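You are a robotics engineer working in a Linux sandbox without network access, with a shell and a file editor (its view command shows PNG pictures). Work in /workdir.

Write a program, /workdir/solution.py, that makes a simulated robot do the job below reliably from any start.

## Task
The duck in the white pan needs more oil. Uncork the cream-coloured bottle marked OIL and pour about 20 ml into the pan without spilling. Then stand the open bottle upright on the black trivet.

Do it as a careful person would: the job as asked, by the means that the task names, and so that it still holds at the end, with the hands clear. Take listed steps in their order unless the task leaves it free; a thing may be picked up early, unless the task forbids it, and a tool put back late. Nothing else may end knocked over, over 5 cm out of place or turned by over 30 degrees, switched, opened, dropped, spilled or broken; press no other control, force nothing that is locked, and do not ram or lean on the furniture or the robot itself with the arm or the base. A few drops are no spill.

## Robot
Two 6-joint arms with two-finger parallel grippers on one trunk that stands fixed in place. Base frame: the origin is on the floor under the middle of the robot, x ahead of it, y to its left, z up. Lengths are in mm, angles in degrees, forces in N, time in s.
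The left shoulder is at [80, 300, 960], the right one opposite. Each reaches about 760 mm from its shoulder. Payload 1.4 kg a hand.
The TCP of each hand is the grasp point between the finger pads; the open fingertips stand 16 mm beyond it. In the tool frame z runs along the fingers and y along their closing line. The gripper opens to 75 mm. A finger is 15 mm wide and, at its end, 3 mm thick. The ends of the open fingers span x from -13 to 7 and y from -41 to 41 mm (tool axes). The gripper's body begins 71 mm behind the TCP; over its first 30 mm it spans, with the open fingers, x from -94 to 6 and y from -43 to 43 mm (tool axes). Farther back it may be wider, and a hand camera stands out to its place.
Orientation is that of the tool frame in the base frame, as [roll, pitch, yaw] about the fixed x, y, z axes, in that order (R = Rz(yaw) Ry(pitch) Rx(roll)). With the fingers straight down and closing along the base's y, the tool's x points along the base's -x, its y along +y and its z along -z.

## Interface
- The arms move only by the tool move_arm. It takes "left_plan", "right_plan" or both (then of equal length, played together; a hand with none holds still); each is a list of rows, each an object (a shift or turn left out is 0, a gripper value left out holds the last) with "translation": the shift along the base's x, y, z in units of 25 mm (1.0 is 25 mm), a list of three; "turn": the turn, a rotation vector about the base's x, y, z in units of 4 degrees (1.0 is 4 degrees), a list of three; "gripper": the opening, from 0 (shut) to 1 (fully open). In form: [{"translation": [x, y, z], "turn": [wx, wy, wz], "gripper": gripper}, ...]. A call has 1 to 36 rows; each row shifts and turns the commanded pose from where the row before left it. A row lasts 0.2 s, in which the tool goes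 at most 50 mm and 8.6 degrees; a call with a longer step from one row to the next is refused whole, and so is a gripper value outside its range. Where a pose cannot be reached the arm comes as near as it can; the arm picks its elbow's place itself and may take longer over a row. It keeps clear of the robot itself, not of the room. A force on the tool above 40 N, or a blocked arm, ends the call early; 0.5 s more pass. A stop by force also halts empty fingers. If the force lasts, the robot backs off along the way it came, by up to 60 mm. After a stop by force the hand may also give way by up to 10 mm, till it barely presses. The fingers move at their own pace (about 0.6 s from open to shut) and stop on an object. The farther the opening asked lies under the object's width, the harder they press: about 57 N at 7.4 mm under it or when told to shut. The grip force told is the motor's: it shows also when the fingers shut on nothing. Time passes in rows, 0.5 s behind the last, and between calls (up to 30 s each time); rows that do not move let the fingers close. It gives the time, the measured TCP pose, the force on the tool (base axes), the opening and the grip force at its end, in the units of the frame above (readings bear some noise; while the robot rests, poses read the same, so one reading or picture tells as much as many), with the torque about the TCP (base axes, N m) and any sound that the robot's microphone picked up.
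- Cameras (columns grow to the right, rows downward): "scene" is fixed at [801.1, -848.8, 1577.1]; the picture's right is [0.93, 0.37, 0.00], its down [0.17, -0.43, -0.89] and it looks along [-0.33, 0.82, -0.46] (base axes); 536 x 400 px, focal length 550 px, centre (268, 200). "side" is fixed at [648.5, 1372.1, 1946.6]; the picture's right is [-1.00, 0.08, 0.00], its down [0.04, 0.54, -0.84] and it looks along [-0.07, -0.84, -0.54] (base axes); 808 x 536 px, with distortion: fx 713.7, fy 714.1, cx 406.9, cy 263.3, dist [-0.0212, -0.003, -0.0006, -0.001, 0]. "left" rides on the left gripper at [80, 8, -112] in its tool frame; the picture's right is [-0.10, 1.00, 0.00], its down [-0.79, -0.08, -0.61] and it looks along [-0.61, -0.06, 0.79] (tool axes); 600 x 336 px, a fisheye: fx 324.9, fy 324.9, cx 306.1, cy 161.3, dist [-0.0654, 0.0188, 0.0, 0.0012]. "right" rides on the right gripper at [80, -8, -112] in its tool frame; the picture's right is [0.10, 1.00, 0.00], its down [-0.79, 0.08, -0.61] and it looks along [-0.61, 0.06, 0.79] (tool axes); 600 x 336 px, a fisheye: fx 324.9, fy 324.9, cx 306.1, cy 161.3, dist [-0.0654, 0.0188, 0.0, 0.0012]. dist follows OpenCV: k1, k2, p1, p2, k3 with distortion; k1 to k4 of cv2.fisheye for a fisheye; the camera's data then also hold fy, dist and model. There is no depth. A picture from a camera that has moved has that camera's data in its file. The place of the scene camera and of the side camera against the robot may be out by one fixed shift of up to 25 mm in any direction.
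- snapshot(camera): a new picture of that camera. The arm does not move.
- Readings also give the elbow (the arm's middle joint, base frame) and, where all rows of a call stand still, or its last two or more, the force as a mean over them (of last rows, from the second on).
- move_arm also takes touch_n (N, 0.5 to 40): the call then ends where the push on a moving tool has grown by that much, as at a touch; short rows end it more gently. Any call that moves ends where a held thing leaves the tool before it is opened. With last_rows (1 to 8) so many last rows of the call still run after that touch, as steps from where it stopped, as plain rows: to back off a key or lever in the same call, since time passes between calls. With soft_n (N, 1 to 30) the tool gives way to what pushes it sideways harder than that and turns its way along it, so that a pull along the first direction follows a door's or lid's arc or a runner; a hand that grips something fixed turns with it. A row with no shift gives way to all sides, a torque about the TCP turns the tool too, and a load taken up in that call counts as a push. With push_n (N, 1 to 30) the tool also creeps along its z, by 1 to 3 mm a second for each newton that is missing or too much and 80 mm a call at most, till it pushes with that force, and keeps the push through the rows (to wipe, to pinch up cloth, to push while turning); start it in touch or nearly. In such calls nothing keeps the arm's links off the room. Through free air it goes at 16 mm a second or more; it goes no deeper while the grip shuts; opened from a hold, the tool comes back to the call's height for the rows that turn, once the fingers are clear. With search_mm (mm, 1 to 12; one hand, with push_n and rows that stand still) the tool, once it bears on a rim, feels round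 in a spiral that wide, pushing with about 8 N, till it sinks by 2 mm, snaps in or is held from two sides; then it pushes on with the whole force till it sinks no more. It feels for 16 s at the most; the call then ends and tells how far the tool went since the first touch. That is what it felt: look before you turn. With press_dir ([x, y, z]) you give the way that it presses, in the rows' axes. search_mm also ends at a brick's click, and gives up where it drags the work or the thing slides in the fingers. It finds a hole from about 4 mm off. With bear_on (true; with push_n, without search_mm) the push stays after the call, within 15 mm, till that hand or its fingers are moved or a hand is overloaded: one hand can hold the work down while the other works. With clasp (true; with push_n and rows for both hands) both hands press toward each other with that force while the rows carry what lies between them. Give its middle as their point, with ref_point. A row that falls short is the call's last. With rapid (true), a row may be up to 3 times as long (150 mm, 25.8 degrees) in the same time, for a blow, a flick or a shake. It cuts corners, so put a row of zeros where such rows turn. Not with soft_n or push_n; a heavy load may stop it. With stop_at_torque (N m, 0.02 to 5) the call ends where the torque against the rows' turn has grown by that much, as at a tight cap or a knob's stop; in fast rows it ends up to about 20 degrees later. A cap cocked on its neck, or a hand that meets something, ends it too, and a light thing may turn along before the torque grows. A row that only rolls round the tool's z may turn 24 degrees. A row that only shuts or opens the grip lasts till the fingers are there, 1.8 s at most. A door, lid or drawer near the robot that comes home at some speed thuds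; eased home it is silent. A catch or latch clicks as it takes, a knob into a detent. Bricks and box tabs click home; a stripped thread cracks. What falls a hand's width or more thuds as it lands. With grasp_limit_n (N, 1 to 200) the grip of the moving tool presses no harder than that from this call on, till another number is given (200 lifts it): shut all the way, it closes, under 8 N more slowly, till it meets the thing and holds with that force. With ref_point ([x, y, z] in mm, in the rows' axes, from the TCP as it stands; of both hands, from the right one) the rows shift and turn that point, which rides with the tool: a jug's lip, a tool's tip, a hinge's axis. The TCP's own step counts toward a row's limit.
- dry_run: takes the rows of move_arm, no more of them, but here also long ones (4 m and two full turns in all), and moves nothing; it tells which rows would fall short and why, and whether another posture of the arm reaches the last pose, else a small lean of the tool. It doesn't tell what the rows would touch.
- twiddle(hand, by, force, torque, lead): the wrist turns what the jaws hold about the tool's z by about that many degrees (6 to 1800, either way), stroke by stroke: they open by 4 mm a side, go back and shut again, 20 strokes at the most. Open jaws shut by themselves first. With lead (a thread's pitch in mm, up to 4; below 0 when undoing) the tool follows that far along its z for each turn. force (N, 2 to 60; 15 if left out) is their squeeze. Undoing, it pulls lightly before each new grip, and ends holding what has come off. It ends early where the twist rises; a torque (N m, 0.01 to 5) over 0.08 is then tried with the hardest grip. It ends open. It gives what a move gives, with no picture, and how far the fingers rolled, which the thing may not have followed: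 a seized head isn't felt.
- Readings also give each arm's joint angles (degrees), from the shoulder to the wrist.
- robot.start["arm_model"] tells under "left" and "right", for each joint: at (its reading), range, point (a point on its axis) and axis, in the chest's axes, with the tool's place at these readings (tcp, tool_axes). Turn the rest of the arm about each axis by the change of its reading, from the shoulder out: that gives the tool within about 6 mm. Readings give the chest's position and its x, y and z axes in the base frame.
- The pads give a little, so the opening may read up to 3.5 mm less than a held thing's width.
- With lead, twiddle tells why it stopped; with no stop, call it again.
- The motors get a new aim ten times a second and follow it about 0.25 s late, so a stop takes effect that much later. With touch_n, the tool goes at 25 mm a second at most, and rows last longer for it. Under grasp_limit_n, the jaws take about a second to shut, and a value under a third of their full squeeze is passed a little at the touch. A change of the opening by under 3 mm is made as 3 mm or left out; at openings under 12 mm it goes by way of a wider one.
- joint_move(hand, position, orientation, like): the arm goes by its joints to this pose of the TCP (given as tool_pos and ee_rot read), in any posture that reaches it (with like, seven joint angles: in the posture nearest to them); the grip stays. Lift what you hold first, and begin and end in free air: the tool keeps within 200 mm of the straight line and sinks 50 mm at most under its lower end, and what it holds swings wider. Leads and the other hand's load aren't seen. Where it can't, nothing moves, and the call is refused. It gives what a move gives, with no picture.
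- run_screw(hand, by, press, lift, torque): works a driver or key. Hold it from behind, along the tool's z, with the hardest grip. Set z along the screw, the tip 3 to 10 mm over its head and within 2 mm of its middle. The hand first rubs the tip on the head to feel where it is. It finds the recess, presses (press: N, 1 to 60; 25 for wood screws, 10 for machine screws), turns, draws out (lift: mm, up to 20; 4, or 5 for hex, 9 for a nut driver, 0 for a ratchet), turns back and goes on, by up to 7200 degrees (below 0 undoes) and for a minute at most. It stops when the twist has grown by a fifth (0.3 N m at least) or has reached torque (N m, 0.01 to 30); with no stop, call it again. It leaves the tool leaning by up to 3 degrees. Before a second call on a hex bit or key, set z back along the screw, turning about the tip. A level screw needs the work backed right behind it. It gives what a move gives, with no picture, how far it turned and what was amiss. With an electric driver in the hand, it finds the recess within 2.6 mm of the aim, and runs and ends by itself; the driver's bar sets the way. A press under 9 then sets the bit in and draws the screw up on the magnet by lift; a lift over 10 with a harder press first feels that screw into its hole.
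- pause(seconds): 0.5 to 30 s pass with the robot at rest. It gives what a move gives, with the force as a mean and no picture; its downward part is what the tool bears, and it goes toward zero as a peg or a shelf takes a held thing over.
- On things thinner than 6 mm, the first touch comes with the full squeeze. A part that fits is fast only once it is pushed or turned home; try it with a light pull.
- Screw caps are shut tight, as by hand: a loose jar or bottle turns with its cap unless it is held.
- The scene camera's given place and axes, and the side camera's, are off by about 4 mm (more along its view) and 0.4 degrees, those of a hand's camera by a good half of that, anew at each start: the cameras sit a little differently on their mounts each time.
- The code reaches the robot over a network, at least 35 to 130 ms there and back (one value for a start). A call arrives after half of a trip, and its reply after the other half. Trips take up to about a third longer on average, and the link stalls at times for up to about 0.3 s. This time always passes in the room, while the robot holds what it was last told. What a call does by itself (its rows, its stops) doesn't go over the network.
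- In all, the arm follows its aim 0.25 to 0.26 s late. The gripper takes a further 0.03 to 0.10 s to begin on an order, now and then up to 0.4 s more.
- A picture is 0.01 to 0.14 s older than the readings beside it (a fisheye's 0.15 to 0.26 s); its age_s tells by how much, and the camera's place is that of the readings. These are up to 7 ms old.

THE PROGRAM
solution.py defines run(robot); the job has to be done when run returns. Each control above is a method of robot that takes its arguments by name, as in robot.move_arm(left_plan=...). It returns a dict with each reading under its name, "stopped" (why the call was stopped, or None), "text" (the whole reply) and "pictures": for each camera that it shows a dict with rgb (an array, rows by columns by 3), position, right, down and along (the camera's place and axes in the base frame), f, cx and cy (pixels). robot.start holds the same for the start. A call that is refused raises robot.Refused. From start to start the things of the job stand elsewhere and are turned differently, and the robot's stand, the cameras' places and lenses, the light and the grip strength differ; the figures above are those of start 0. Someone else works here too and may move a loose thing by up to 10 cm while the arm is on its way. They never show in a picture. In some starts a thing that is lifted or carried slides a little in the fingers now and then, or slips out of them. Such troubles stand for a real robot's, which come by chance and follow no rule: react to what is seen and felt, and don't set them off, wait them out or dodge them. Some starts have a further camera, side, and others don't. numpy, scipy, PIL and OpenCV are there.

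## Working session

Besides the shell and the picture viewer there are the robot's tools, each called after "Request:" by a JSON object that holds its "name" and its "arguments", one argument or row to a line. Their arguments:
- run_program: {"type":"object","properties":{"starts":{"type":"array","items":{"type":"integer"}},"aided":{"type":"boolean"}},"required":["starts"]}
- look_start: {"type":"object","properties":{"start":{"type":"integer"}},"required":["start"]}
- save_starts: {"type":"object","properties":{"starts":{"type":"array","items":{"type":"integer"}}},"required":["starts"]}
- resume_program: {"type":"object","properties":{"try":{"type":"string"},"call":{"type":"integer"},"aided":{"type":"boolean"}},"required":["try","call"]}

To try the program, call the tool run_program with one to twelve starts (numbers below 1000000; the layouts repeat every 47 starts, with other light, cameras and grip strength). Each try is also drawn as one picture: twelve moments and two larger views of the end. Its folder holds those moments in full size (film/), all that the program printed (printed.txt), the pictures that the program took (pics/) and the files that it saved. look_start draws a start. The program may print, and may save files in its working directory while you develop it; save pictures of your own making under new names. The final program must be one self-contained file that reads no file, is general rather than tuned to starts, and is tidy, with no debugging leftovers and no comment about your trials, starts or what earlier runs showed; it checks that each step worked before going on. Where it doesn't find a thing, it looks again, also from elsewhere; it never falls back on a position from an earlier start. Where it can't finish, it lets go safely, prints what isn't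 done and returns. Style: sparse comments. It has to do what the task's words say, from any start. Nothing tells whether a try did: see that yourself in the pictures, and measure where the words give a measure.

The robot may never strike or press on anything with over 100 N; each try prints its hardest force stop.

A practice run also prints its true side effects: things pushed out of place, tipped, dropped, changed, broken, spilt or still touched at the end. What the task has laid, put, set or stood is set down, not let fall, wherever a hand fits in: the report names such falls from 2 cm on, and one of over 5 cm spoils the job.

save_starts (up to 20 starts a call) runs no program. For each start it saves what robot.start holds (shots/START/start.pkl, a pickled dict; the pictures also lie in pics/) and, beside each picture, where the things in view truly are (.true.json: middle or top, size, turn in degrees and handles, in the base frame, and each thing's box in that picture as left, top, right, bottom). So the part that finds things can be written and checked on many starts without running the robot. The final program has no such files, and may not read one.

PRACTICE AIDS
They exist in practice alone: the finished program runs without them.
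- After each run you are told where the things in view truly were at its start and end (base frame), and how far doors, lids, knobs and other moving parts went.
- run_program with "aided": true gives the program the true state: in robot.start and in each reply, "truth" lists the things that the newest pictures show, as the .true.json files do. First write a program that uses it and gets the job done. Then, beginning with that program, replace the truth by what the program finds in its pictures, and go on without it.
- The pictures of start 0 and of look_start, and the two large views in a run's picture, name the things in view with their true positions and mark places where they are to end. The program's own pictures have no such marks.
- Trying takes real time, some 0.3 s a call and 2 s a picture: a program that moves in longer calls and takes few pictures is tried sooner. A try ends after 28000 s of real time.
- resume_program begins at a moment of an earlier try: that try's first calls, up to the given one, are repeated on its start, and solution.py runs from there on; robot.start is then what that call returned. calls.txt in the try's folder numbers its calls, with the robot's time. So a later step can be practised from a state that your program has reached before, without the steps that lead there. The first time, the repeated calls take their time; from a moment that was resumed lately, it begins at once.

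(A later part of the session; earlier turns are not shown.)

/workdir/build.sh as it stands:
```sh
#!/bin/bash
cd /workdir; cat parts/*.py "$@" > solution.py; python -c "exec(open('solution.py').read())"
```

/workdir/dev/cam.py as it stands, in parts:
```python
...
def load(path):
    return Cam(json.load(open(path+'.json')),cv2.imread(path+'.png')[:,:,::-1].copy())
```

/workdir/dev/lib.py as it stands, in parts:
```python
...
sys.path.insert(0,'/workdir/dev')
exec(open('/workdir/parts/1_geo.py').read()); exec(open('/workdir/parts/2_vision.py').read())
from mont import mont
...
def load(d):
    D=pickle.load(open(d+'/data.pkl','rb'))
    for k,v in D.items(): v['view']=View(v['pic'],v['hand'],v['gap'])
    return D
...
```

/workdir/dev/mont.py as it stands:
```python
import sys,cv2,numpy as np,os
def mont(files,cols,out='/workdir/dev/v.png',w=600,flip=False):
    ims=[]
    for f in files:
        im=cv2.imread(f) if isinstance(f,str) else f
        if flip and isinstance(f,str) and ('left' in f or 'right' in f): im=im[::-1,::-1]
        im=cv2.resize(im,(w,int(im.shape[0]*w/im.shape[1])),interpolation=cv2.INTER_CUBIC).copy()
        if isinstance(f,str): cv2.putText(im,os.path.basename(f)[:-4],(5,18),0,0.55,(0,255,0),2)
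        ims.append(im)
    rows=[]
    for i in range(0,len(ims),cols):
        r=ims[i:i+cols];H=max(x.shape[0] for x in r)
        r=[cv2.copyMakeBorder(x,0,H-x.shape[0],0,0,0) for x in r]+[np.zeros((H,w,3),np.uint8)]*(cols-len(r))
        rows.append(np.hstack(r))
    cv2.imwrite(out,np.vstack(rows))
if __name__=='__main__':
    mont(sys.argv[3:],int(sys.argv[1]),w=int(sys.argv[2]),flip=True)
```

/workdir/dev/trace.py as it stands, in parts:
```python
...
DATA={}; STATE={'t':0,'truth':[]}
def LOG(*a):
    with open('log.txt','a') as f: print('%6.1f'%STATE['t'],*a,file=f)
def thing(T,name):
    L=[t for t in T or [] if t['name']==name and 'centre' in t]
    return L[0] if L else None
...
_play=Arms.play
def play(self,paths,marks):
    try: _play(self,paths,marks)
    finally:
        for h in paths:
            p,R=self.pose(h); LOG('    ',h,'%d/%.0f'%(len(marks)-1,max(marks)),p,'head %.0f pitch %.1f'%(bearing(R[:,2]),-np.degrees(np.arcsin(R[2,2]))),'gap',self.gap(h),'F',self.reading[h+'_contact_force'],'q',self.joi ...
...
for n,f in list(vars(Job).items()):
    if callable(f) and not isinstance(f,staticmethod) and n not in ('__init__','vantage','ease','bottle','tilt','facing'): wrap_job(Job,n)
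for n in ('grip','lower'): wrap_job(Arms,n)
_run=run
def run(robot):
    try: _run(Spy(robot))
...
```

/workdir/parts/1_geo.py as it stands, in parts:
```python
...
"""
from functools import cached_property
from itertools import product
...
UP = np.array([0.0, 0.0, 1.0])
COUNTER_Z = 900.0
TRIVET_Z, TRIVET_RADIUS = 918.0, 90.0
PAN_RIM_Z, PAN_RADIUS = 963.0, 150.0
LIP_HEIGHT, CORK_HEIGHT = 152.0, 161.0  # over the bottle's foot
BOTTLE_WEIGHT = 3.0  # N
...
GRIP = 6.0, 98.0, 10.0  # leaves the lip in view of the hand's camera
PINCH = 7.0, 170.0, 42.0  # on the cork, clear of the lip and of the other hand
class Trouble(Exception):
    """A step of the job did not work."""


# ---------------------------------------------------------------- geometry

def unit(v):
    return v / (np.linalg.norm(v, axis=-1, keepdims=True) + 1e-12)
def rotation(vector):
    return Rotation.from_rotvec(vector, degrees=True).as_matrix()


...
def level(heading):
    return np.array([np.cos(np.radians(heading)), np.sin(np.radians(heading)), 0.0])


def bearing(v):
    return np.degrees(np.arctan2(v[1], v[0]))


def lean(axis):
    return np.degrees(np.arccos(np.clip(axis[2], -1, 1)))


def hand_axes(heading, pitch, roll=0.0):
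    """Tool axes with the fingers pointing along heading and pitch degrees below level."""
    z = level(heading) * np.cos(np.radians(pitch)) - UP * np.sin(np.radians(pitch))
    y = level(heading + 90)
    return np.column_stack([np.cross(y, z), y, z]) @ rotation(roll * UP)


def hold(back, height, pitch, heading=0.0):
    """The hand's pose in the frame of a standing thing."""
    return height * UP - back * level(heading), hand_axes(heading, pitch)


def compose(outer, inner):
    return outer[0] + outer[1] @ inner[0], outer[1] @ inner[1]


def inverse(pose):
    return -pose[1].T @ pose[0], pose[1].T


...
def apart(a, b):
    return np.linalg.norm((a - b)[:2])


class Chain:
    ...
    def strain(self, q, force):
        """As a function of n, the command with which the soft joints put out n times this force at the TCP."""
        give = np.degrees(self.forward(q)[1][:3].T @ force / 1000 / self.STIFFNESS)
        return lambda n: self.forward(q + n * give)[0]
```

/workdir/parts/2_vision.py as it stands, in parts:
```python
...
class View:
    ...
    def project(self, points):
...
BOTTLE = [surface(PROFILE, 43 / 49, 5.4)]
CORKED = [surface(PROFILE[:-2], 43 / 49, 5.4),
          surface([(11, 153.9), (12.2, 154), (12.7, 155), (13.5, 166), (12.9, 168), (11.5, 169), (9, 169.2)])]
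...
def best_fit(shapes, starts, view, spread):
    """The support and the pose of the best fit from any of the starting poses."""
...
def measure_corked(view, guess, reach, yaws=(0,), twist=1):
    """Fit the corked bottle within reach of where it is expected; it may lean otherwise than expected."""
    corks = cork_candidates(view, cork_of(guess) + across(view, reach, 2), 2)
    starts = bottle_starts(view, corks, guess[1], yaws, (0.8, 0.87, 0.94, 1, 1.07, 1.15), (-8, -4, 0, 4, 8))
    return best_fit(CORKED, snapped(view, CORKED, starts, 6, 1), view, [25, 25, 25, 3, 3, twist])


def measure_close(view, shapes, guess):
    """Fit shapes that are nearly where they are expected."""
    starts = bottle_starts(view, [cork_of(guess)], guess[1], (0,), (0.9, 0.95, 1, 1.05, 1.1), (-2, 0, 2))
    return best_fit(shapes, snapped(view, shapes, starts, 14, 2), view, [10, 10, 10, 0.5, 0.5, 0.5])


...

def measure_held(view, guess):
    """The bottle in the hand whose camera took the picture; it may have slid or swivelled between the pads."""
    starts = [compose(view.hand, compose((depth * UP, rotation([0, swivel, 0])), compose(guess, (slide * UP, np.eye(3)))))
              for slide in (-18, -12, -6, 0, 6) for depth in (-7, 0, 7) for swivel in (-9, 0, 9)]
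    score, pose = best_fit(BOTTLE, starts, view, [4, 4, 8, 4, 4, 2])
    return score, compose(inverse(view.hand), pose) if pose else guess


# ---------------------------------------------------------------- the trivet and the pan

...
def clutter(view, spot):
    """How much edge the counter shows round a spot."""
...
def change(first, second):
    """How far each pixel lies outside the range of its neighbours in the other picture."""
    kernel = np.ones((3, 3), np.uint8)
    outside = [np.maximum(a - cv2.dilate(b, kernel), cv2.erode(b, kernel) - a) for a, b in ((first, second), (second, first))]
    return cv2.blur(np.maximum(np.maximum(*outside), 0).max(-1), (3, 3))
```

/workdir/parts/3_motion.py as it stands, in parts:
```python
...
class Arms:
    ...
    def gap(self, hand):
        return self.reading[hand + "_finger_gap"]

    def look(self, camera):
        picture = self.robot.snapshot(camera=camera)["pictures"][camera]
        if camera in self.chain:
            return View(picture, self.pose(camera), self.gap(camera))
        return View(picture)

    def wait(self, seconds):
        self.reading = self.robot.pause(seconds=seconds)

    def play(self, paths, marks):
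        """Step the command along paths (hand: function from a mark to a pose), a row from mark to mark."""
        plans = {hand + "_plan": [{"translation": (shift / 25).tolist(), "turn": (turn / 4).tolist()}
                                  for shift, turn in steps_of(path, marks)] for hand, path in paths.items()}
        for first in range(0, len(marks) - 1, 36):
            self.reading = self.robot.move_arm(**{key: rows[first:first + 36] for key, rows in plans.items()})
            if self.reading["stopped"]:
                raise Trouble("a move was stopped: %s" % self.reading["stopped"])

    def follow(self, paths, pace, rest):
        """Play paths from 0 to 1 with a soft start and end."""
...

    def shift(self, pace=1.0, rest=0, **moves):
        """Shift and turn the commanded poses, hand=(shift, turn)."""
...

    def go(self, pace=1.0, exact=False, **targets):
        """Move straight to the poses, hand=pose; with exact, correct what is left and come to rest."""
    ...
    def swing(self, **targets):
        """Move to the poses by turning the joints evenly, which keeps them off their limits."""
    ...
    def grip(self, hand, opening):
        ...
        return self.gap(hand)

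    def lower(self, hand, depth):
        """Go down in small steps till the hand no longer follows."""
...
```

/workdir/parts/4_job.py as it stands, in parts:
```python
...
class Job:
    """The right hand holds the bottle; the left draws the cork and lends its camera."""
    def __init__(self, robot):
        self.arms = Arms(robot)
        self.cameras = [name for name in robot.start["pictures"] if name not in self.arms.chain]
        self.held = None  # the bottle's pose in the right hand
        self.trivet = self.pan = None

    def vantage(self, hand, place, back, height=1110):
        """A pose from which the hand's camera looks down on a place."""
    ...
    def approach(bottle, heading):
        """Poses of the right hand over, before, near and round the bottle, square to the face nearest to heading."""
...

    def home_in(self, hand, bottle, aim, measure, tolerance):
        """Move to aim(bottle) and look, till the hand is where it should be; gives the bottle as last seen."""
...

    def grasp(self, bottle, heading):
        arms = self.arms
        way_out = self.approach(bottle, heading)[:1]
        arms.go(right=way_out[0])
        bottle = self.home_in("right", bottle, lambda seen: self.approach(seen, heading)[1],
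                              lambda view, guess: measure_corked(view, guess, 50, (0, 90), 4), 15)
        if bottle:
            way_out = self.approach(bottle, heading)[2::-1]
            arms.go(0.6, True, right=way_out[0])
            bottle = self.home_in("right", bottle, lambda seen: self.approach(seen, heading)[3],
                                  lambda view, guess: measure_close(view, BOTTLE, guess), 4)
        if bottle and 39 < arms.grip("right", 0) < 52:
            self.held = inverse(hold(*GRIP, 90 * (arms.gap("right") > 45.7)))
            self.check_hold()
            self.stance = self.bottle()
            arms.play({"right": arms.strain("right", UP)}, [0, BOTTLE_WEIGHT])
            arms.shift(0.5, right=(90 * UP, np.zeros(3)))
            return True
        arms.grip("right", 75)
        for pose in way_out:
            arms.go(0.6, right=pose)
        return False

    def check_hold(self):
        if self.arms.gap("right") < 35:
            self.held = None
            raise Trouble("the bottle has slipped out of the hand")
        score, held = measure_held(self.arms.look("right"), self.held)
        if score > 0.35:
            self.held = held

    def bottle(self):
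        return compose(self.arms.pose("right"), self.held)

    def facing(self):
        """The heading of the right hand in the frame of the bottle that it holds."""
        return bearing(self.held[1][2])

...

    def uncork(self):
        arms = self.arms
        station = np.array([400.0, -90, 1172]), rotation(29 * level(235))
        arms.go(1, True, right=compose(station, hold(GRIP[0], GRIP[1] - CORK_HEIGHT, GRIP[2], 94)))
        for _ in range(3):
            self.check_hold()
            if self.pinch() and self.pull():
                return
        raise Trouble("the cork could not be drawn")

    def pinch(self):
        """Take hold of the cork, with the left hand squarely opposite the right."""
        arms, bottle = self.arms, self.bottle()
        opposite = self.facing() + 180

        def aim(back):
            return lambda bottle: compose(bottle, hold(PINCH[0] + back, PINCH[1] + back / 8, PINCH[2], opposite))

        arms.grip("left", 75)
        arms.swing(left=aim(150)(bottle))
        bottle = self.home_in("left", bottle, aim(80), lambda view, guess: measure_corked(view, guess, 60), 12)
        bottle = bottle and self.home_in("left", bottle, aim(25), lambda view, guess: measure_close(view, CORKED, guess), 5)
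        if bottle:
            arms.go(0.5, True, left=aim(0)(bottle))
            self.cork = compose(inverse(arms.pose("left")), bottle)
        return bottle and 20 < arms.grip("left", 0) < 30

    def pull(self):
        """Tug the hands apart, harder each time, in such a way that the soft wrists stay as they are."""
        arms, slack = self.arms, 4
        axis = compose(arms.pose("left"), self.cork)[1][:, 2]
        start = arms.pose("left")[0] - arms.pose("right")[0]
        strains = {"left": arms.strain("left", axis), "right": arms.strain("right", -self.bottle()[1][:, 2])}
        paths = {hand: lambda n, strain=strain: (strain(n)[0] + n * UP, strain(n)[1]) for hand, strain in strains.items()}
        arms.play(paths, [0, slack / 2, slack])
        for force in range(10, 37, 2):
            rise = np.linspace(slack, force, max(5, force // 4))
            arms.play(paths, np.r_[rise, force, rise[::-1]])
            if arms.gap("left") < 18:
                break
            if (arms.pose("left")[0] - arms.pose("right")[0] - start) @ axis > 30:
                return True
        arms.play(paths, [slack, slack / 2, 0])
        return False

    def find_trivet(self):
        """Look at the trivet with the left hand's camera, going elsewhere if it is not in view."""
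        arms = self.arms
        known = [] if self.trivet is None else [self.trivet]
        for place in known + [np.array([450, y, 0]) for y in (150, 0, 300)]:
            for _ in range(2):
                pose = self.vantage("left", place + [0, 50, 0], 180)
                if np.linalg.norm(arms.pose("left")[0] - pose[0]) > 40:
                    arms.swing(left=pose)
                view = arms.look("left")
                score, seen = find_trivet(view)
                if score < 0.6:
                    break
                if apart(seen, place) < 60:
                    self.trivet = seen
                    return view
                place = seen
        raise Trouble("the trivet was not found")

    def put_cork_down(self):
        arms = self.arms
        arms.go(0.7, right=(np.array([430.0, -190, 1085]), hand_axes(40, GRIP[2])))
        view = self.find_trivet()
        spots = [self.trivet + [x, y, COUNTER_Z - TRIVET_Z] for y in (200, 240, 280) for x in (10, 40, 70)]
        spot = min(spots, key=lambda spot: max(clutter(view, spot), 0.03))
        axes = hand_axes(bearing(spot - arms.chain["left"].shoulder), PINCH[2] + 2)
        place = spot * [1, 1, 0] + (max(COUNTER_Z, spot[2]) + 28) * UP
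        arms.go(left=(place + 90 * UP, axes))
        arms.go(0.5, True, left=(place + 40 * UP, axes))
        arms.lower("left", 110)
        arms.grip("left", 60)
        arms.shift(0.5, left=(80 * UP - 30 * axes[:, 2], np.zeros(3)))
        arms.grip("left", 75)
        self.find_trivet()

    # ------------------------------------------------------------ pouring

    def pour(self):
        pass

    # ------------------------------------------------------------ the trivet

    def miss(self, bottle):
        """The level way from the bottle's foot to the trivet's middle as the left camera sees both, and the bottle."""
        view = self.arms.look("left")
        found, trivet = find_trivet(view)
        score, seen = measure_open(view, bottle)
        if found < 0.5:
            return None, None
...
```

```bash
cd /workdir; df -h . | tail -1; du -sh runs; python - <<'E'
import json,glob
from collections import defaultdict
D=defaultdict(list)
for s in range(40):
    T={}
    for f in glob.glob('shots/%d/pics/*.true.json'%s):
        j=json.load(open(f)); j=j if isinstance(j,list) else j.get('things',j)
        for t in j:
            if 'centre' in t: T[t['name']]=t
    pan=T['shallow casserole pan']['centre']
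    for n,t in T.items(): D[n].append((s,[round(a-b) for a,b in zip(t['centre'][:2],pan[:2])]+[t['centre'][2]],t.get('size')))
for n,v in D.items(): print(n,len(v),v[0],v[min(5,len(v)-1)][:2])
E
python dev/mont.py 2 600 shots/{0,4,9,12}/pics/*scene.png
```

```text
/dev/vda        252G  2.3G   79G   3% /
627M	runs
oil bottle 40 (0, [-350, -94, 976.0], [49.0, 43.0, 152.0]) (5, [-256, -72, 976.0])
shallow casserole pan 40 (0, [0, 0, 934.0], [374.0, 305.0, 58.0]) (5, [0, 0, 934.0])
trivet 40 (0, [-340, 266, 909.0], [180.0, 180.0, 18.0]) (5, [-310, 87, 909.0])
cork stopper 39 (0, [-350, -94, 1055.0], [27.0, 27.0, 27.0]) (5, [-256, -72, 1055.0])
hob power key 28 (0, [-146, 120, 905.0], None) (6, [-146, 120, 905.0])
top drawer unit drawer 37 (0, [-130, 460, 777.0], None) (6, [-130, 460, 777.0])
slotted turner 28 (0, [-12, 327, 916.0], [336.0, 62.0, 32.0]) (5, [-12, 327, 916.0])
steel mixing bowl 29 (0, [-55, 510, 950.0], [210.0, 207.0, 100.0]) (6, [-55, 510, 950.0])
minus key 27 (0, [-146, 75, 905.0], None) (7, [-146, 75, 905.0])
plus key 10 (4, [-146, 35, 905.0], None) (25, [-146, 35, 905.0])
duck piece 7 (4, [-79, 66, 920.0], [33.0, 23.0, 21.0]) (31, [-85, 3, 919.0])
middle zone key 6 (7, [-146, -85, 905.0], None) (33, [-146, -85, 905.0])
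right zone key 13 (7, [-146, -140, 905.0], None) (15, [-146, -140, 905.0])
left zone key 6 (7, [-146, -30, 905.0], None) (33, [-146, -30, 905.0])
top pan drawer unit pan drawer 5 (7, [-131, -240, 776.0], None) (33, [-131, -240, 776.0])
```

View /workdir/dev/v.png

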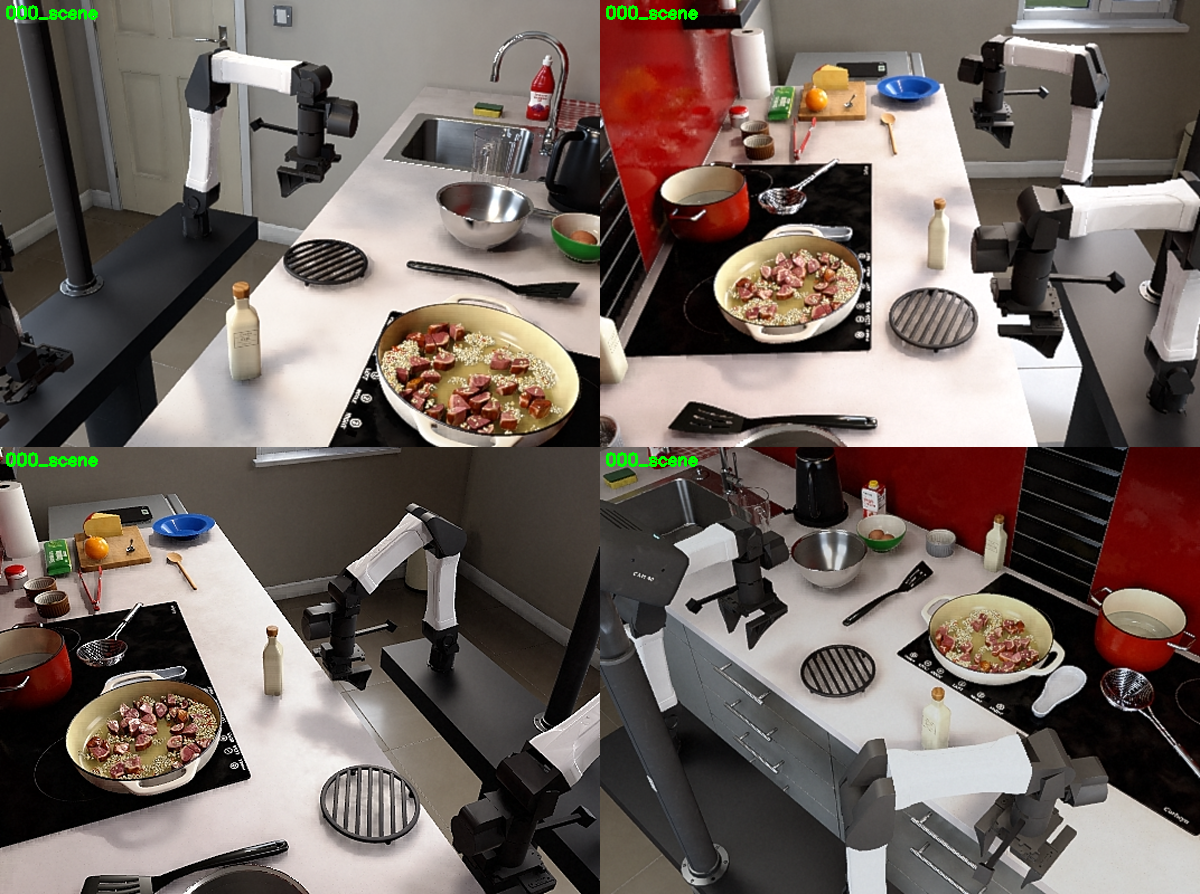

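```bash
cd /workdir; cp -r parts dev/parts_v1; python - <<'E'
import re
p='parts/1_geo.py'; s=open(p).read()
s=s.replace('''    """A step of the job did not work."""
''','''    """A step of the job did not work."""


class Stopped(Trouble):
    """A move ended early."""
''')
open(p,'w').write(s)

p='parts/3_motion.py'; s=open(p).read()
s=s.replace('''    def play(self, paths, marks):''','''    def play(self, paths, marks, **options):''')
s=s.replace('''rows[first:first + 36] for key, rows in plans.items()})
            if self.reading["stopped"]:
                raise Trouble("a move was stopped: %s" % self.reading["stopped"])''','''rows[first:first + 36] for key, rows in plans.items()}, **options)
            if self.reading["stopped"]:
                raise Stopped("a move was %s" % self.reading["stopped"])''')
open(p,'w').write(s)

p='parts/4_job.py'; s=open(p).read()
a=s.index('    def grasp(self'); b=s.index('    def check_hold')
s=s[:a]+'''    def grasp(self, bottle, heading):
        self.arms.go(right=self.approach(bottle, heading)[0])
        seen = self.home_in("right", bottle, lambda seen: self.approach(seen, heading)[1],
                            lambda view, guess: measure_corked(view, guess, 50, (0, 90), 4), 15)
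        if seen is None:
            self.arms.go(0.6, right=self.approach(bottle, heading)[0])
            return False
        self.arms.go(0.6, True, right=self.approach(seen, heading)[2])
        return self.pick_up(seen, heading)

    def pick_up(self, bottle, heading):
        """With the open hand at the standing bottle: grip and lift it, or else withdraw."""
        arms = self.arms
        seen = self.home_in("right", bottle, lambda seen: self.approach(seen, heading)[3],
                            lambda view, guess: measure_close(view, BOTTLE, guess), 4)
        if seen and 39 < arms.grip("right", 0) < 52:
            self.held = inverse(hold(*GRIP, 90 * (arms.gap("right") > 45.7)))
            self.check_hold()
            self.stance = self.bottle()
            with suppress(Stopped):
                arms.play({"right": arms.strain("right", UP)}, [0, BOTTLE_WEIGHT])
                arms.shift(0.5, right=(90 * UP, np.zeros(3)))
                if arms.gap("right") > 39:
                    return True
            if arms.gap("right") > 15:
                arms.lower("right", 110)
            self.held = None
        arms.grip("right", 75)
        self.withdraw(seen or bottle, heading)
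        return False

    def withdraw(self, bottle, heading):
        for pose in self.approach(bottle, heading)[2::-1]:
            place = self.arms.pose("right")[0]
            self.arms.go(0.6, right=(np.r_[pose[0][:2], max(pose[0][2], place[2])], pose[1]))

'''+s[b:]
s=s.replace('''        score, held = measure_held(self.arms.look("right"), self.held)
''','''        score, held = measure_held(self.arms.look("right"), BOTTLE if self.open else CORKED, self.held)
''')
s=s.replace('''        self.trivet = self.pan = None
''','''        self.stance = None  # the bottle's pose as the right arm read it while it stood on the counter
        self.cork = None  # the corked bottle's pose in the left hand
        self.trivet = self.pan = None
        self.open = False
''')
a=s.index('    def uncork(self'); b=s.index('    def pinch')
s=s[:a]+'''    def uncork(self):
        arms = self.arms
        station = np.array([400.0, -90, 1178]), rotation(29 * level(235))
        for _ in range(4):
            arms.go(1, True, right=compose(station, hold(GRIP[0], GRIP[1] - CORK_HEIGHT, GRIP[2], 94)))
            self.check_hold()
            if self.pinch() and self.pull():
                self.open = True
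                return
            self.release_cork()
        raise Trouble("the cork could not be drawn")

    def release_cork(self):
        self.arms.grip("left", 75)
        self.arms.shift(0.6, left=(40 * UP - 100 * self.arms.pose("left")[1][:, 2], np.zeros(3)))
        self.cork = None

'''+s[b:]
a=s.index('    def pull(self'); b=s.index('    def find_trivet')
s=s[:a]+'''    def pull(self):
        """Tug the hands apart, harder each time, in such a way that the soft wrists stay as they are."""
        arms, slack, taut = self.arms, 4, False
        axis = compose(arms.pose("left"), self.cork)[1][:, 2]
        start = {hand: arms.pose(hand)[0] for hand in arms.chain}
        strains = {"left": arms.strain("left", axis), "right": arms.strain("right", -self.bottle()[1][:, 2])}
        paths = {hand: lambda n, strain=strain: (strain(n)[0] + n * UP, strain(n)[1]) for hand, strain in strains.items()}
        for force in range(10, 47, 2):
            rise = np.linspace(slack, force, np.clip(force // 4, 5, 7))
            try:
                if not taut:
                    arms.play(paths, [0, slack / 2, slack])
                arms.play(paths, np.r_[rise, force, rise[::-1]], rapid=force > 34)
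                taut = True
            except Stopped:
                taut = False
            left, right = (arms.pose(hand)[0] - start[hand] for hand in ("left", "right"))
            if arms.gap("left") < 18 or arms.gap("right") < 35:
                break
            if (left - right) @ axis > 30:
                return True
            if not taut:
                arms.shift(0.5, **dict.fromkeys(start, (-(left + right) / 2, np.zeros(3))))
        if taut:
            arms.play(paths, [slack, slack / 2, 0])
        return False

'''+s[b:]
open(p,'w').write(s)

p='parts/2_vision.py'; s=open(p).read()
s=s.replace('def measure_held(view, guess):','def measure_held(view, shapes, guess):').replace('best_fit(BOTTLE, starts, view, [4, 4, 8, 4, 4, 2])','best_fit(shapes, starts, view, [4, 4, 8, 4, 4, 2])')
open(p,'w').write(s)
p='parts/1_geo.py'; s=open(p).read()
s=s.replace('from functools import','from contextlib import suppress\nfrom functools import')
open(p,'w').write(s)
E
cat dev/t12.py
```

```text
from lib import *
ims=[]
for tag,v,a,r in calls(sys.argv[1],'measure_held'):
    t=time.time(); r=measure_held(v['view'],a[0]); print(time.time()-t)
    vw=v['view']; px=outline(BOTTLE,compose(vw.hand,r[1]),vw)[1]
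    im=cv2.resize((255*(vw.rgb[:,:,::-1]/255.)**.6).astype(np.uint8),None,fx=2,fy=2,interpolation=cv2.INTER_CUBIC)
    for p in px: cv2.circle(im,tuple(int(round(2*x+.5)) for x in p),1,(0,255,0),-1)
    im=im[::-1,::-1][100:,380:760].copy(); h=r[1]; lip=h[0]+152*h[1][:,2]
    cv2.putText(im,'%s %.2f'%(tag,r[0]),(3,16),0,.6,(255,0,255),2); cv2.putText(im,'%s %.0f'%(lip,h[1][2,2]*57.3),(3,36),0,.6,(255,0,255),2); ims.append(im)
mont(ims[:12],6,w=300)
```

```bash
cd /workdir/dev; sed -i "s/r=measure_held(v\['view'\],a\[0\]); print(time.time()-t)/S=CORKED if v['t']<45 else BOTTLE; r=measure_held(v['view'],S,a[0]); print(tag,v['t'],round(time.time()-t,1),round(r[0],2),r[1][0],r[1][0]+152*r[1][1][:,2])/; s/px=outline(BOTTLE,/px=outline(S,/" t12.py; python t12.py '02[34]_start*'
```

```text
023_s4:6 17.2 0.3 0.43 [108.3  -1.5  10.4] [-41.8  -2.7 -13.3]
023_s4:7 24.4 0.3 0.46 [96.1  1.1 17.9] [-49.   -5.7 -26.7]
023_s4:12 39.9 0.3 0.49 [109.7  -0.3  14.8] [-38.4  -3.9 -18.9]
023_s4:16 51.4 0.2 0.53 [109.8  -0.   14.1] [-38.7  -3.5 -17.9]
023_s5:6 18.4 0.3 0.59 [94.2 -2.4 20.3] [-55.9  -1.   -3.4]
023_s5:7 25.9 0.3 0.53 [94.7 -2.9 19.3] [-55.6  -1.7  -3.4]
023_s5:11 40.8 0.3 0.53 [94.6 -2.8 21.1] [-55.1  -2.1  -5.3]
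023_s5:17 55.7 0.2 0.59 [95.  -2.5 21.4] [-54.5  -3.   -5.9]
023_s7:7 19.5 0.3 0.52 [92.6 -0.6 21.3] [-57.4   0.6  -3.1]
023_s7:8 26.8 0.3 0.44 [91.6 -0.6 18.2] [-59.2   0.7  -0.2]
023_s7:15 91.1 0.2 0.63 [92.7 -0.2 22.6] [-56.6  -0.3  -5.9]
023_s8:6 20.1 0.3 0.47 [93.9 -2.3 16.1] [-56.8   1.1  -3.2]
023_s8:7 27.5 0.3 0.48 [93.5 -2.2 19.2] [-56.5  -0.1  -5.4]
023_s8:12 43.9 0.3 0.54 [94.1 -1.8 20.1] [-55.5  -0.1  -6.7]
023_s8:20 105.6 0.2 0.58 [95.2  0.  19.9] [-54.1   0.2  -8.4]
024_s10:7 23.4 0.3 0.52 [95.8  0.9 25.7] [-52.    0.4  -9.6]
024_s10:8 31.5 0.3 0.49 [94.9 -0.4 23.9] [-54.    0.   -6.5]
024_s11:6 16.1 0.3 0.49 [96.3  3.  17.9] [-54.2   2.1  -3.1]
024_s12:6 18.5 0.3 0.39 [86.7  0.8 36.1] [-60.6   2.1  -1.3]
024_s12:7 28.0 0.3 0.48 [93.7  1.6 22.8] [-56.    0.5  -3. ]
024_s12:14 99.1 0.2 0.61 [95.5  2.1 24.2] [-53.6   1.2  -5.2]
024_s4:5 15.7 0.3 0.51 [97.  -1.5 23.3] [-52.2  -0.8  -5.5]
024_s4:6 25.3 0.3 0.45 [96.5 -1.6 21.4] [-53.3  -1.2  -4.1]
024_s5:6 17.2 0.3 0.58 [94.9 -2.1 20.5] [-54.7  -1.3  -6.6]
024_s5:7 25.1 0.3 0.54 [94.7 -2.9 19.6] [-55.   -2.3  -6.3]
024_s5:14 82.6 0.2 0.64 [95.9 -1.5 20.2] [-53.2  -1.8  -9. ]
024_s9:5 20.5 0.3 0.53 [94.5  0.6 23.4] [-54.9   0.3  -4.8]
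024_s9:6 30.9 0.3 0.5 [94.4  0.6 21.4] [-55.3   1.1  -5. ]
024_s9:12 96.8 0.2 0.66 [95.3 -0.4 23.8] [-53.5  -0.1  -7.5]
```

View /workdir/dev/v.png

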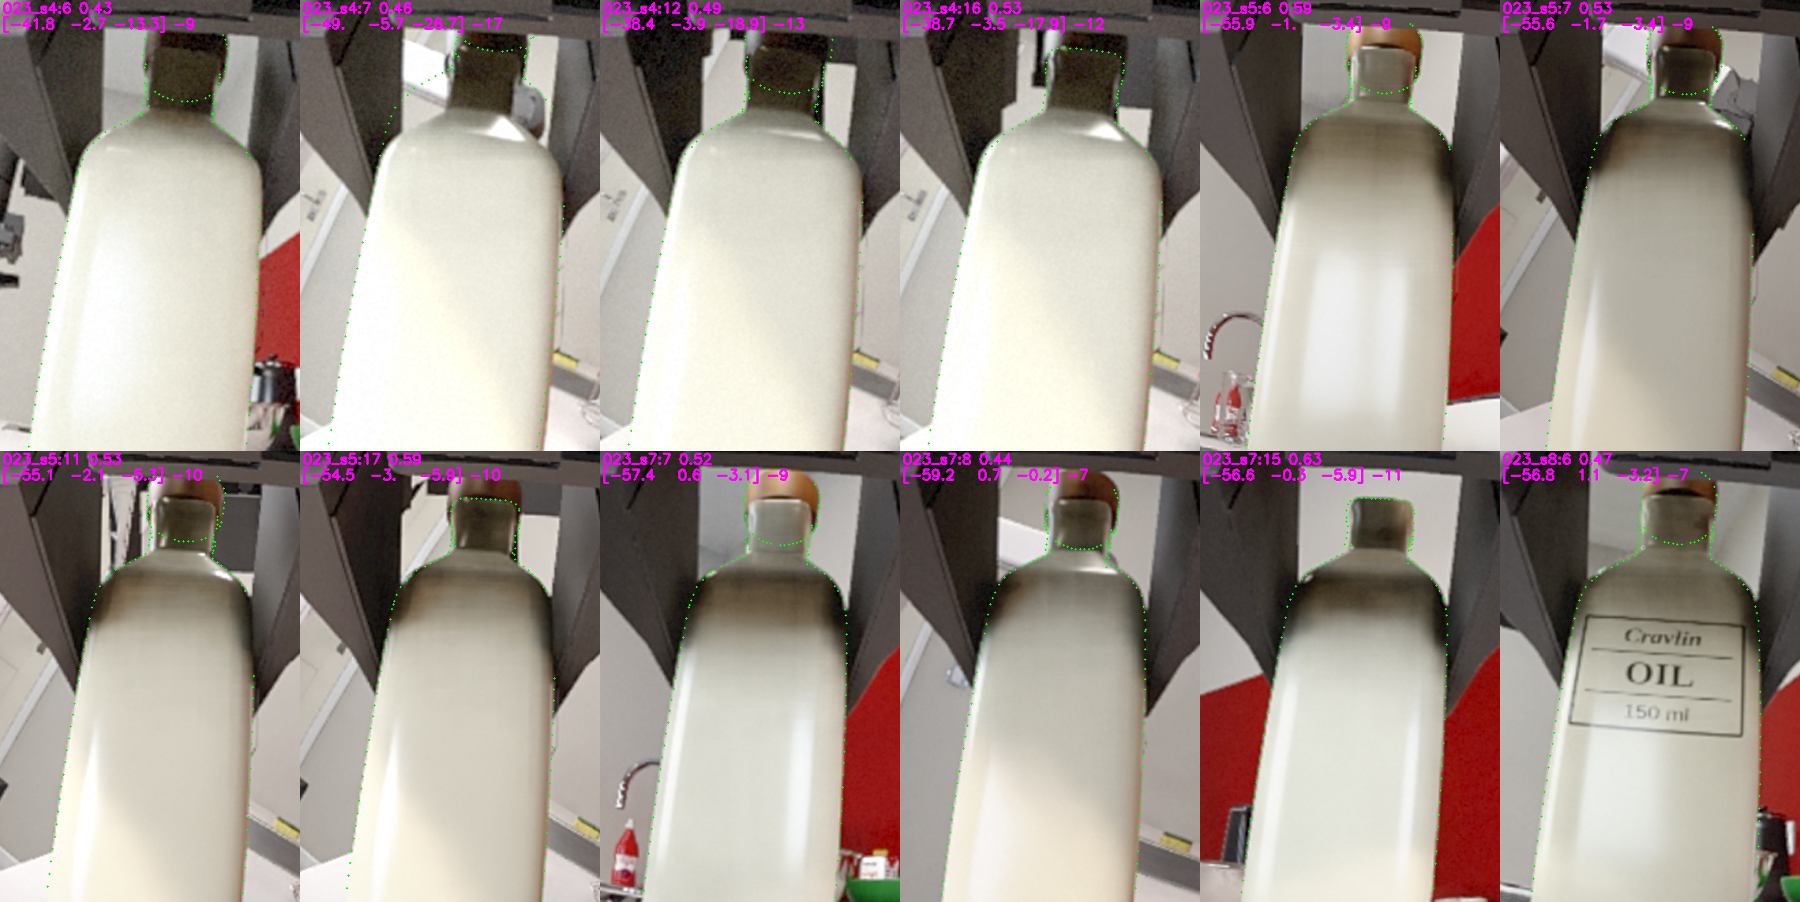

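```bash
cd /workdir; python - <<'E'
p='parts/2_vision.py'; s=open(p).read()
a=s.index('def measure_held'); b=s.index('# ---------------------------------------------------------------- the trivet and the pan')
s=s[:a]+'''def measure_held(view, shapes, guess):
    """The bottle in the hand whose camera took the picture; it may have slid or swivelled between the pads."""
    def starts(slides, depths, swivels):
        for slide, depth, swivel in product(slides, depths, swivels):
            yield compose(view.hand, compose((depth * UP, rotation([0, swivel, 0])), compose(guess, (slide * UP, np.eye(3)))))

    near, far = (best_fit(shapes, starts(*ranges), view, [4, 4, 8, 4, 4, 2])
                 for ranges in (((-3, 3), (0,), (0,)), ((-18, -12, -6, 0, 6, 12), (-7, 0, 7), (-9, 0, 9))))
    score, pose = far if far[0] > near[0] + 0.07 else near
    return score, compose(inverse(view.hand), pose)


'''+s[b:]
open(p,'w').write(s)
E
cd dev; python t12.py '02[134]_start*'
```

```text
021_s0:6 24.4 0.3 0.57 [101.5  -3.1  22.6] [-48.9  -3.5   0.6]
021_s0:11 83.2 0.3 0.57 [111.2  -3.5  24.8] [-38.1  -3.3  -3.5]
021_s1:5 23.7 0.3 0.52 [98.7  0.1 21.1] [-51.4  -1.7  -3.2]
021_s1:9 69.0 0.3 0.58 [100.6  -0.9  19.1] [-49.4  -2.7  -5.1]
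021_s3:5 22.2 0.3 0.43 [95.8  2.6  7.7] [-55.1  -4.   -9.3]
021_s3:10 83.5 0.3 0.59 [97.9 -3.  22.4] [-48.   -2.3 -20.1]
021_s4:5 23.4 0.3 0.51 [96.6 -2.3 17.7] [-52.8  -0.5  -9.8]
021_s5:6 29.1 0.3 0.5 [91.2  0.1 23.2] [-57.5  -2.1  -8.2]
021_s5:11 93.7 0.3 0.66 [96.6 -0.6 27.9] [-50.7  -1.4 -10. ]
021_s6:5 21.1 0.4 0.48 [97.5  1.4 10.8] [-51.8  -0.1 -17.5]
021_s6:10 72.3 0.3 0.58 [98.5 -0.5 11.3] [-50.7  -0.9 -17.9]
023_s4:6 17.2 0.4 0.37 [107.2  -1.2  11.1] [-43.   -2.6 -12.3]
023_s4:7 24.4 0.4 0.45 [95.4  1.  17.8] [-50.   -5.7 -26.1]
023_s4:12 39.9 0.4 0.45 [109.1  -0.2  15.2] [-39.   -3.9 -18.6]
023_s4:16 51.4 0.3 0.54 [109.2  -0.1  13.5] [-39.6  -3.5 -17.1]
023_s5:6 18.4 0.3 0.58 [94.3 -2.5 19.1] [-56.2  -1.   -2.6]
023_s5:7 25.9 0.4 0.49 [93.8 -2.9 19.2] [-56.6  -1.7  -2.3]
023_s5:11 40.8 0.4 0.51 [94.3 -3.  20.3] [-55.8  -1.7  -3.6]
023_s5:17 55.7 0.4 0.54 [94.8 -2.4 22.6] [-54.4  -3.   -6.4]
023_s7:7 19.5 0.4 0.48 [92.4 -0.7 19.6] [-58.1   0.6  -1.5]
023_s7:8 26.8 0.4 0.44 [90.4 -0.5 18. ] [-60.7   0.7   1.3]
023_s7:15 91.1 0.3 0.63 [92.7 -0.3 22.7] [-56.6  -0.4  -6. ]
023_s8:6 20.1 0.4 0.47 [93.9 -2.3 16.1] [-56.8   1.1  -3.2]
023_s8:7 27.5 0.4 0.45 [92.1 -2.1 17. ] [-58.6  -0.2  -2.4]
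023_s8:12 43.9 0.4 0.53 [93.5 -1.8 19.4] [-56.5   0.1  -5.4]
023_s8:20 105.6 0.4 0.56 [94.7  0.2 19.7] [-54.8   0.1  -7.8]
024_s10:7 23.4 0.4 0.52 [95.8  0.9 25.7] [-52.    0.4  -9.6]
024_s10:8 31.5 0.4 0.42 [93.9 -0.3 23. ] [-55.5   0.   -4.6]
024_s11:6 16.1 0.4 0.52 [96.1  3.  18.3] [-54.3   2.1  -3.6]
024_s12:6 18.5 0.4 0.56 [93.7  3.  23. ] [-55.9   2.   -3.8]
024_s12:7 28.0 0.4 0.48 [93.7  1.6 22.8] [-56.    0.5  -3. ]
024_s12:14 99.1 0.3 0.59 [94.8  2.  23.1] [-54.7   1.3  -3.9]
024_s4:5 15.7 0.4 0.49 [96.3 -1.5 21.2] [-53.7  -0.8  -3.3]
024_s4:6 25.3 0.4 0.45 [96.  -1.5 21. ] [-54.1  -1.1  -3.1]
024_s5:6 17.2 0.3 0.56 [94.6 -2.4 18.2] [-55.7  -1.2  -4.7]
024_s5:7 25.1 0.3 0.54 [93.8 -2.9 18.8] [-56.3  -2.3  -4.7]
024_s5:14 82.6 0.3 0.65 [95.3 -1.7 20.2] [-54.   -1.5  -8.3]
024_s9:5 20.5 0.3 0.52 [94.2  0.6 23.4] [-55.2   0.4  -4.5]
024_s9:6 30.9 0.4 0.45 [93.3  0.8 20.7] [-56.7   1.1  -3.3]
024_s9:12 96.8 0.3 0.66 [95.3 -0.4 23.8] [-53.5  -0.1  -7.5]
```

```bash
cd /workdir; python - <<'E'
p='parts/4_job.py'; s=open(p).read()
a=s.index('    def put_cork_down'); b=s.index('    # ------------------------------------------------------------ pouring')
s=s[:a]+'''    def put_cork_down(self):
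        arms = self.arms
        arms.go(0.7, right=(np.array([430.0, -190, 1085]), hand_axes(40, GRIP[2])))
        self.find_trivet()
        spots = [self.trivet + [x, y, COUNTER_Z - TRIVET_Z] for y in (200, 240, 280) for x in (10, 40, 70)]
        arms.swing(left=self.vantage("left", spots[1], 180))
        view = arms.look("left")
        self.stand_cork(min(spots, key=lambda spot: max(clutter(view, spot), 0.03)))
        self.find_trivet()

    def stand_cork(self, spot):
        arms = self.arms
        axes = hand_axes(bearing(spot - arms.chain["left"].shoulder), PINCH[2] + 2)
        place = spot * [1, 1, 0] + (max(COUNTER_Z, spot[2]) + 28) * UP
        arms.go(left=(place + 90 * UP, axes))
        arms.go(0.5, True, left=(place + 40 * UP, axes))
        arms.lower("left", 110)
        arms.grip("left", 60)
        self.cork = None
        arms.shift(0.5, left=(80 * UP - 30 * axes[:, 2], np.zeros(3)))
        arms.grip("left", 75)

'''+s[b:]
a=s.index('    def pour(self)'); b=s.index('    # ------------------------------------------------------------ the trivet')
s=s[:a]+'''    def lip_is_clear(self):
        """Whether oil will miss the lower finger and be seen by the hand's camera."""
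        x, _, z = self.held[0] + LIP_HEIGHT * self.held[1][:, 2]
        return 0.93 * z - x > 38 and 80 - x < 1.4 * (z + 112)

    def find_pan(self):
        pans = [place for score, place in (find_pan(self.arms.look(name)) for name in self.cameras) if score > 0.55]
        if pans and (self.pan is None or min(apart(place, self.pan) for place in pans) > 30):
            self.pan = np.mean(pans, 0)
        if self.pan is None:
            raise Trouble("the pan was not found")

    def over_pan(self, roll):
        """The hand's pose with the bottle just over the rim and its lip, once level, over the near half of the pan."""
        shoulder = self.arms.chain["right"].shoulder * [1, 1, 0]
        reach = min(apart(self.pan, shoulder) - 45, 720)
        heading = bearing(self.pan - shoulder) - np.degrees((LIP_HEIGHT + 15 - self.held[0][0]) / reach)
        axes = hand_axes(heading, GRIP[2], -roll)
        depth = 25 * np.sin(np.radians(roll)) - axes[2] @ self.held[0]
        sag = self.stance[0][2] - COUNTER_Z
        return shoulder + reach * level(heading) + (PAN_RIM_Z + 25 + sag + depth) * UP, axes

    def tilt(self):
        return lean(self.bottle()[1][:, 2])

    def roll(self, angle):
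        axis = self.arms.pose("right")[1][:, 2]
        self.arms.play({"right": lambda s: (np.zeros(3), rotation(-s * axis))}, [0, angle, angle])

    def watch(self, count):
        views = []
        for _ in range(count):
            views.append(self.arms.look("right"))
            time.sleep(0.05)
        return flicker(views, self.bottle())

    def pour(self):
        arms = self.arms
        self.check_hold()
        self.find_pan()
        arms.go(0.8, right=compose((25 * UP, np.eye(3)), self.over_pan(0)))
        self.find_pan()
        arms.go(0.6, True, right=compose((10 * UP, np.eye(3)), self.over_pan(0)))
        arms.follow({"right": lambda s: self.over_pan(66 * s)}, 0.6, 1)
        arms.go(0.5, True, right=self.over_pan(66))
        while self.watch(4) < 25:
            if self.tilt() > 110:
                raise Trouble("no oil came")
            self.roll(0.5)
        self.roll(2.7)
        for _ in range(6):
            self.watch(4)
        top = self.tilt()
        arms.follow({"right": lambda s: self.over_pan(top * (1 - s))}, 1, 0)

'''+s[b:]
open(p,'w').write(s)
p='parts/1_geo.py'; s=open(p).read()
s=s.replace('from contextlib','import time\nfrom contextlib')
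open(p,'w').write(s)
open('parts/2_vision.py','a').write('''
def fall_region(view, bottle):
    """The pixels that oil from the lip may cross."""
    axis = bottle[1][:, 2]
    times = np.linspace(0.01, 0.15, 40)[:, None]
    lip = bottle[0] + LIP_HEIGHT * axis - 9 * UP
    paths = np.array([lip + speed * times * axis - 4905 * times ** 2 * UP for speed in (0, 80, 160, 240)])
    mask = np.zeros(view.rgb.shape[:2], np.uint8)
    cv2.polylines(mask, list(np.round(view.project(paths)).astype(np.int32)), False, 1, 25)
    return mask > 0


def flicker(views, bottle):
    region = fall_region(views[0], bottle)
    return max(change(a.rgb, b.rgb)[region].max() for a, b in zip(views, views[1:]))

''')
p='dev/trace.py'; s=open(p).read()
s=s.replace('''def play(self,paths,marks):
    try: _play(self,paths,marks)''','''def play(self,paths,marks,**k):
    try: _play(self,paths,marks,**k)''')
s=s.replace('''_run=run
''','''_flicker=flicker
def flicker(views,bottle):
    reg=fall_region(views[0],bottle); tr=thing(DATA[views[-1].n]['truth'],'oil bottle')
    LOG('  flicker',views[0].n,'t',' '.join('%.2f'%DATA[v.n]['t'] for v in views),'tilt %.1f'%lean(bottle[1][:,2]),[int(change(a.rgb,b.rgb)[reg].max()) for a,b in zip(views,views[1:])],'' if not tr else 'true %s %s read %s'%(tr['centre'],tr['tilt'],bottle[0]+76*bottle[1][:,2]))
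    for v in views: DATA[v.n]['pic']=dict(DATA[v.n]['pic'],rgb=cv2.imencode('.png',np.asarray(DATA[v.n]['pic']['rgb'])[:,:,2::-1])[1]); DATA[v.n]['bottle']=bottle; DATA[v.n]['first']=views[0].n
    return _flicker(views,bottle)
_run=run
''').replace("'tilt','facing')","'tilt','facing','over_pan','watch','roll')")
open(p,'w').write(s)
p='dev/lib.py'; s=open(p).read()
s=s.replace("    for k,v in D.items(): v['view']","    for v in D.values():\n        if np.ndim(v['pic']['rgb'])<3: v['pic']['rgb']=cv2.imdecode(v['pic']['rgb'],1)[:,:,::-1]\n    for k,v in D.items(): v['view']")
open(p,'w').write(s)
E
cat > dev/counter.py <<'E'

def _find_pan(self): self.pan=np.array([570.0,-130,963])
Job.find_pan=_find_pan
Job.stand_on_trivet=lambda self: self.arms.wait(0.5)
E
./build.sh dev/trace.py dev/counter.py
```

```text
(no output)
```

Request:
{"name": "run_program", "arguments": {
  "starts": [4,10],
  "aided": true
}}

```text
start 4: the program ran to its end; ended at 121 s after 108 calls; force stops 2, the hardest at 40 N; side effects: oil is still touched; picture: runs/030_start4/film.png
truly, at the start (base frame, mm): oil bottle middle [451.0, -75.0, 976.0], turned 77.0 degrees; shallow casserole pan middle [770.0, 40.0, 934.0], turned -90.0 degrees; trivet top [476.0, 121.0, 918.0], turned 66.0 degrees; trivet middle [476.0, 121.0, 909.0], turned 66.0 degrees; hob power key middle [624.0, 160.0, 905.0], slid to -0.0 (shut 0.0, open 2.0); minus key middle [624.0, 115.0, 905.0], slid to -0.0 (shut 0.0, open 2.0); cork stopper middle [451.0, -75.0, 1055.0], turned 77.0 degrees; plus key middle [624.0, 75.0, 905.0], slid to -0.0 (shut 0.0, open 2.0); duck piece middle [668.0, 104.0, 924.0], turned -90.0 degrees; duck piece middle [698.0, 143.0, 924.0], turned -90.0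 degrees; slotted turner middle [758.0, 367.0, 916.0], turned -2.0 degrees; duck piece middle [691.0, 106.0, 920.0], turned -90.0 degrees
truly, at the end (base frame, mm): oil bottle middle [546.0, -212.0, 1052.0], turned 95.0 degrees; shallow casserole pan middle [770.0, 40.0, 934.0], turned -90.0 degrees; trivet top [476.0, 121.0, 918.0], turned 66.0 degrees; right zone key middle [624.0, -100.0, 905.0], slid to -0.0 (shut 0.0, open 2.0); middle zone key middle [624.0, -45.0, 905.0], slid to -0.0 (shut 0.0, open 2.0); spoon rest middle [743.0, -175.0, 915.0], turned -89.0 degrees; duck piece middle [704.0, -58.0, 924.0], turned -90.0 degrees; duck piece middle [680.0, -40.0, 921.0], turned -90.0 degrees; duck piece middle [720.0, -68.0, 921.0], turned -90.0 degrees; trivet middle [476.0, 121.0, 909.0], turned 66.0 degrees; left zone key middle [624.0, 10.0, 905.0], slid to -0.0 (shut 0.0, open 2.0); duck piece middle [704.0, -20.0, 920.0], turned -90.0 degrees; duck piece middle [728.0, -44.0, 922.0], turned -90.0 degrees; cork stopper middle [498.0, 329.0, 913.0], turned -90.0 degrees; duck piece middle [690.0, -4.0, 923.0], turned -90.0 degrees; duck piece middle [665.0, 14.0, 921.0], turned -90.0 degrees
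truly, parts that move: hob power key slides from 0 (shut) to 2 (open) mm: -0 at the start, -0 to -0 on the way, -0 at the end; minus key slides from 0 (shut) to 2 (open) mm: -0 at the start, -0 to -0 on the way, -0 at the end; plus key slides from 0 (shut) to 2 (open) mm: -0 at the start, -0 to -0 on the way, -0 at the end; right zone key slides from 0 (shut) to 2 (open) mm: -0 at the start, -0 to -0 on the way, -0 at the end; middle zone key slides from 0 (shut) to 2 (open) mm: -0 at the start, -0 to -0 on the way, -0 at the end; left zone key slides from 0 (shut) to 2 (open) mm: -0 at the start, -0 to -0 on the way, -0 at the end; top pan drawer unit pan drawer slides from 0 (shut) to 635 (open) mm: 0 at the start, 0 to 0 on the way, 0 at the end; top drawer unit drawer slides from 0 (shut) to 635 (open) mm: 0 at the start, 0 to 0 on the way, 0 at the end

start 10: the program ran to its end; ended at 151 s after 166 calls; force stops 0; side effects: oil is still touched; picture: runs/030_start10/film.png
truly, at the start (base frame, mm): oil bottle middle [514.0, -119.0, 976.0], turned 45.0 degrees; shallow casserole pan middle [770.0, -60.0, 934.0], turned -90.0 degrees; trivet top [430.0, 80.0, 918.0], turned -90.0 degrees; trivet middle [430.0, 80.0, 909.0], turned -90.0 degrees; hob power key middle [624.0, 60.0, 905.0], slid to -0.0 (shut 0.0, open 2.0); cork stopper middle [514.0, -119.0, 1055.0], turned 45.0 degrees; top drawer unit drawer middle [640.0, 400.0, 777.0], slid to 0.0 (shut 0.0, open 635.0); slotted turner middle [758.0, 267.0, 916.0], turned -2.0 degrees; steel mixing bowl middle [715.0, 450.0, 950.0], turned -90.0 degrees; minus key middle [624.0, 15.0, 905.0], slid to -0.0 (shut 0.0, open 2.0)
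truly, at the end (base frame, mm): oil bottle middle [561.0, -215.0, 1056.0], turned 8.0 degrees; shallow casserole pan middle [770.0, -60.0, 934.0], turned -90.0 degrees; trivet top [430.0, 80.0, 918.0], turned -90.0 degrees; right zone key middle [624.0, -200.0, 905.0], slid to -0.0 (shut 0.0, open 2.0); middle zone key middle [624.0, -145.0, 905.0], slid to -0.0 (shut 0.0, open 2.0); duck piece middle [680.0, -140.0, 921.0], turned -90.0 degrees; duck piece middle [704.0, -158.0, 924.0], turned -90.0 degrees; left zone key middle [624.0, -90.0, 905.0], slid to -0.0 (shut 0.0, open 2.0); duck piece middle [665.0, -86.0, 921.0], turned -90.0 degrees; duck piece middle [720.0, -168.0, 921.0], turned -90.0 degrees; duck piece middle [690.0, -104.0, 923.0], turned -90.0 degrees; duck piece middle [704.0, -120.0, 920.0], turned -90.0 degrees; duck piece middle [728.0, -144.0, 922.0], turned -90.0 degrees; duck piece middle [685.0, -57.0, 919.0], turned -90.0 degrees; duck piece middle [709.0, -73.0, 918.0], turned -90.0 degrees; duck piece middle [760.0, -149.0, 925.0], turned -90.0 degrees
truly, parts that move: hob power key slides from 0 (shut) to 2 (open) mm: -0 at the start, -0 to -0 on the way, -0 at the end; top drawer unit drawer slides from 0 (shut) to 635 (open) mm: 0 at the start, 0 to 0 on the way, 0 at the end; minus key slides from 0 (shut) to 2 (open) mm: -0 at the start, -0 to -0 on the way, -0 at the end; right zone key slides from 0 (shut) to 2 (open) mm: -0 at the start, -0 to -0 on the way, -0 at the end; middle zone key slides from 0 (shut) to 2 (open) mm: -0 at the start, -0 to -0 on the way, -0 at the end; left zone key slides from 0 (shut) to 2 (open) mm: -0 at the start, -0 to -0 on the way, -0 at the end; plus key slides from 0 (shut) to 2 (open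) mm: -0 at the start, -0 to -0 on the way, -0 at the end
```

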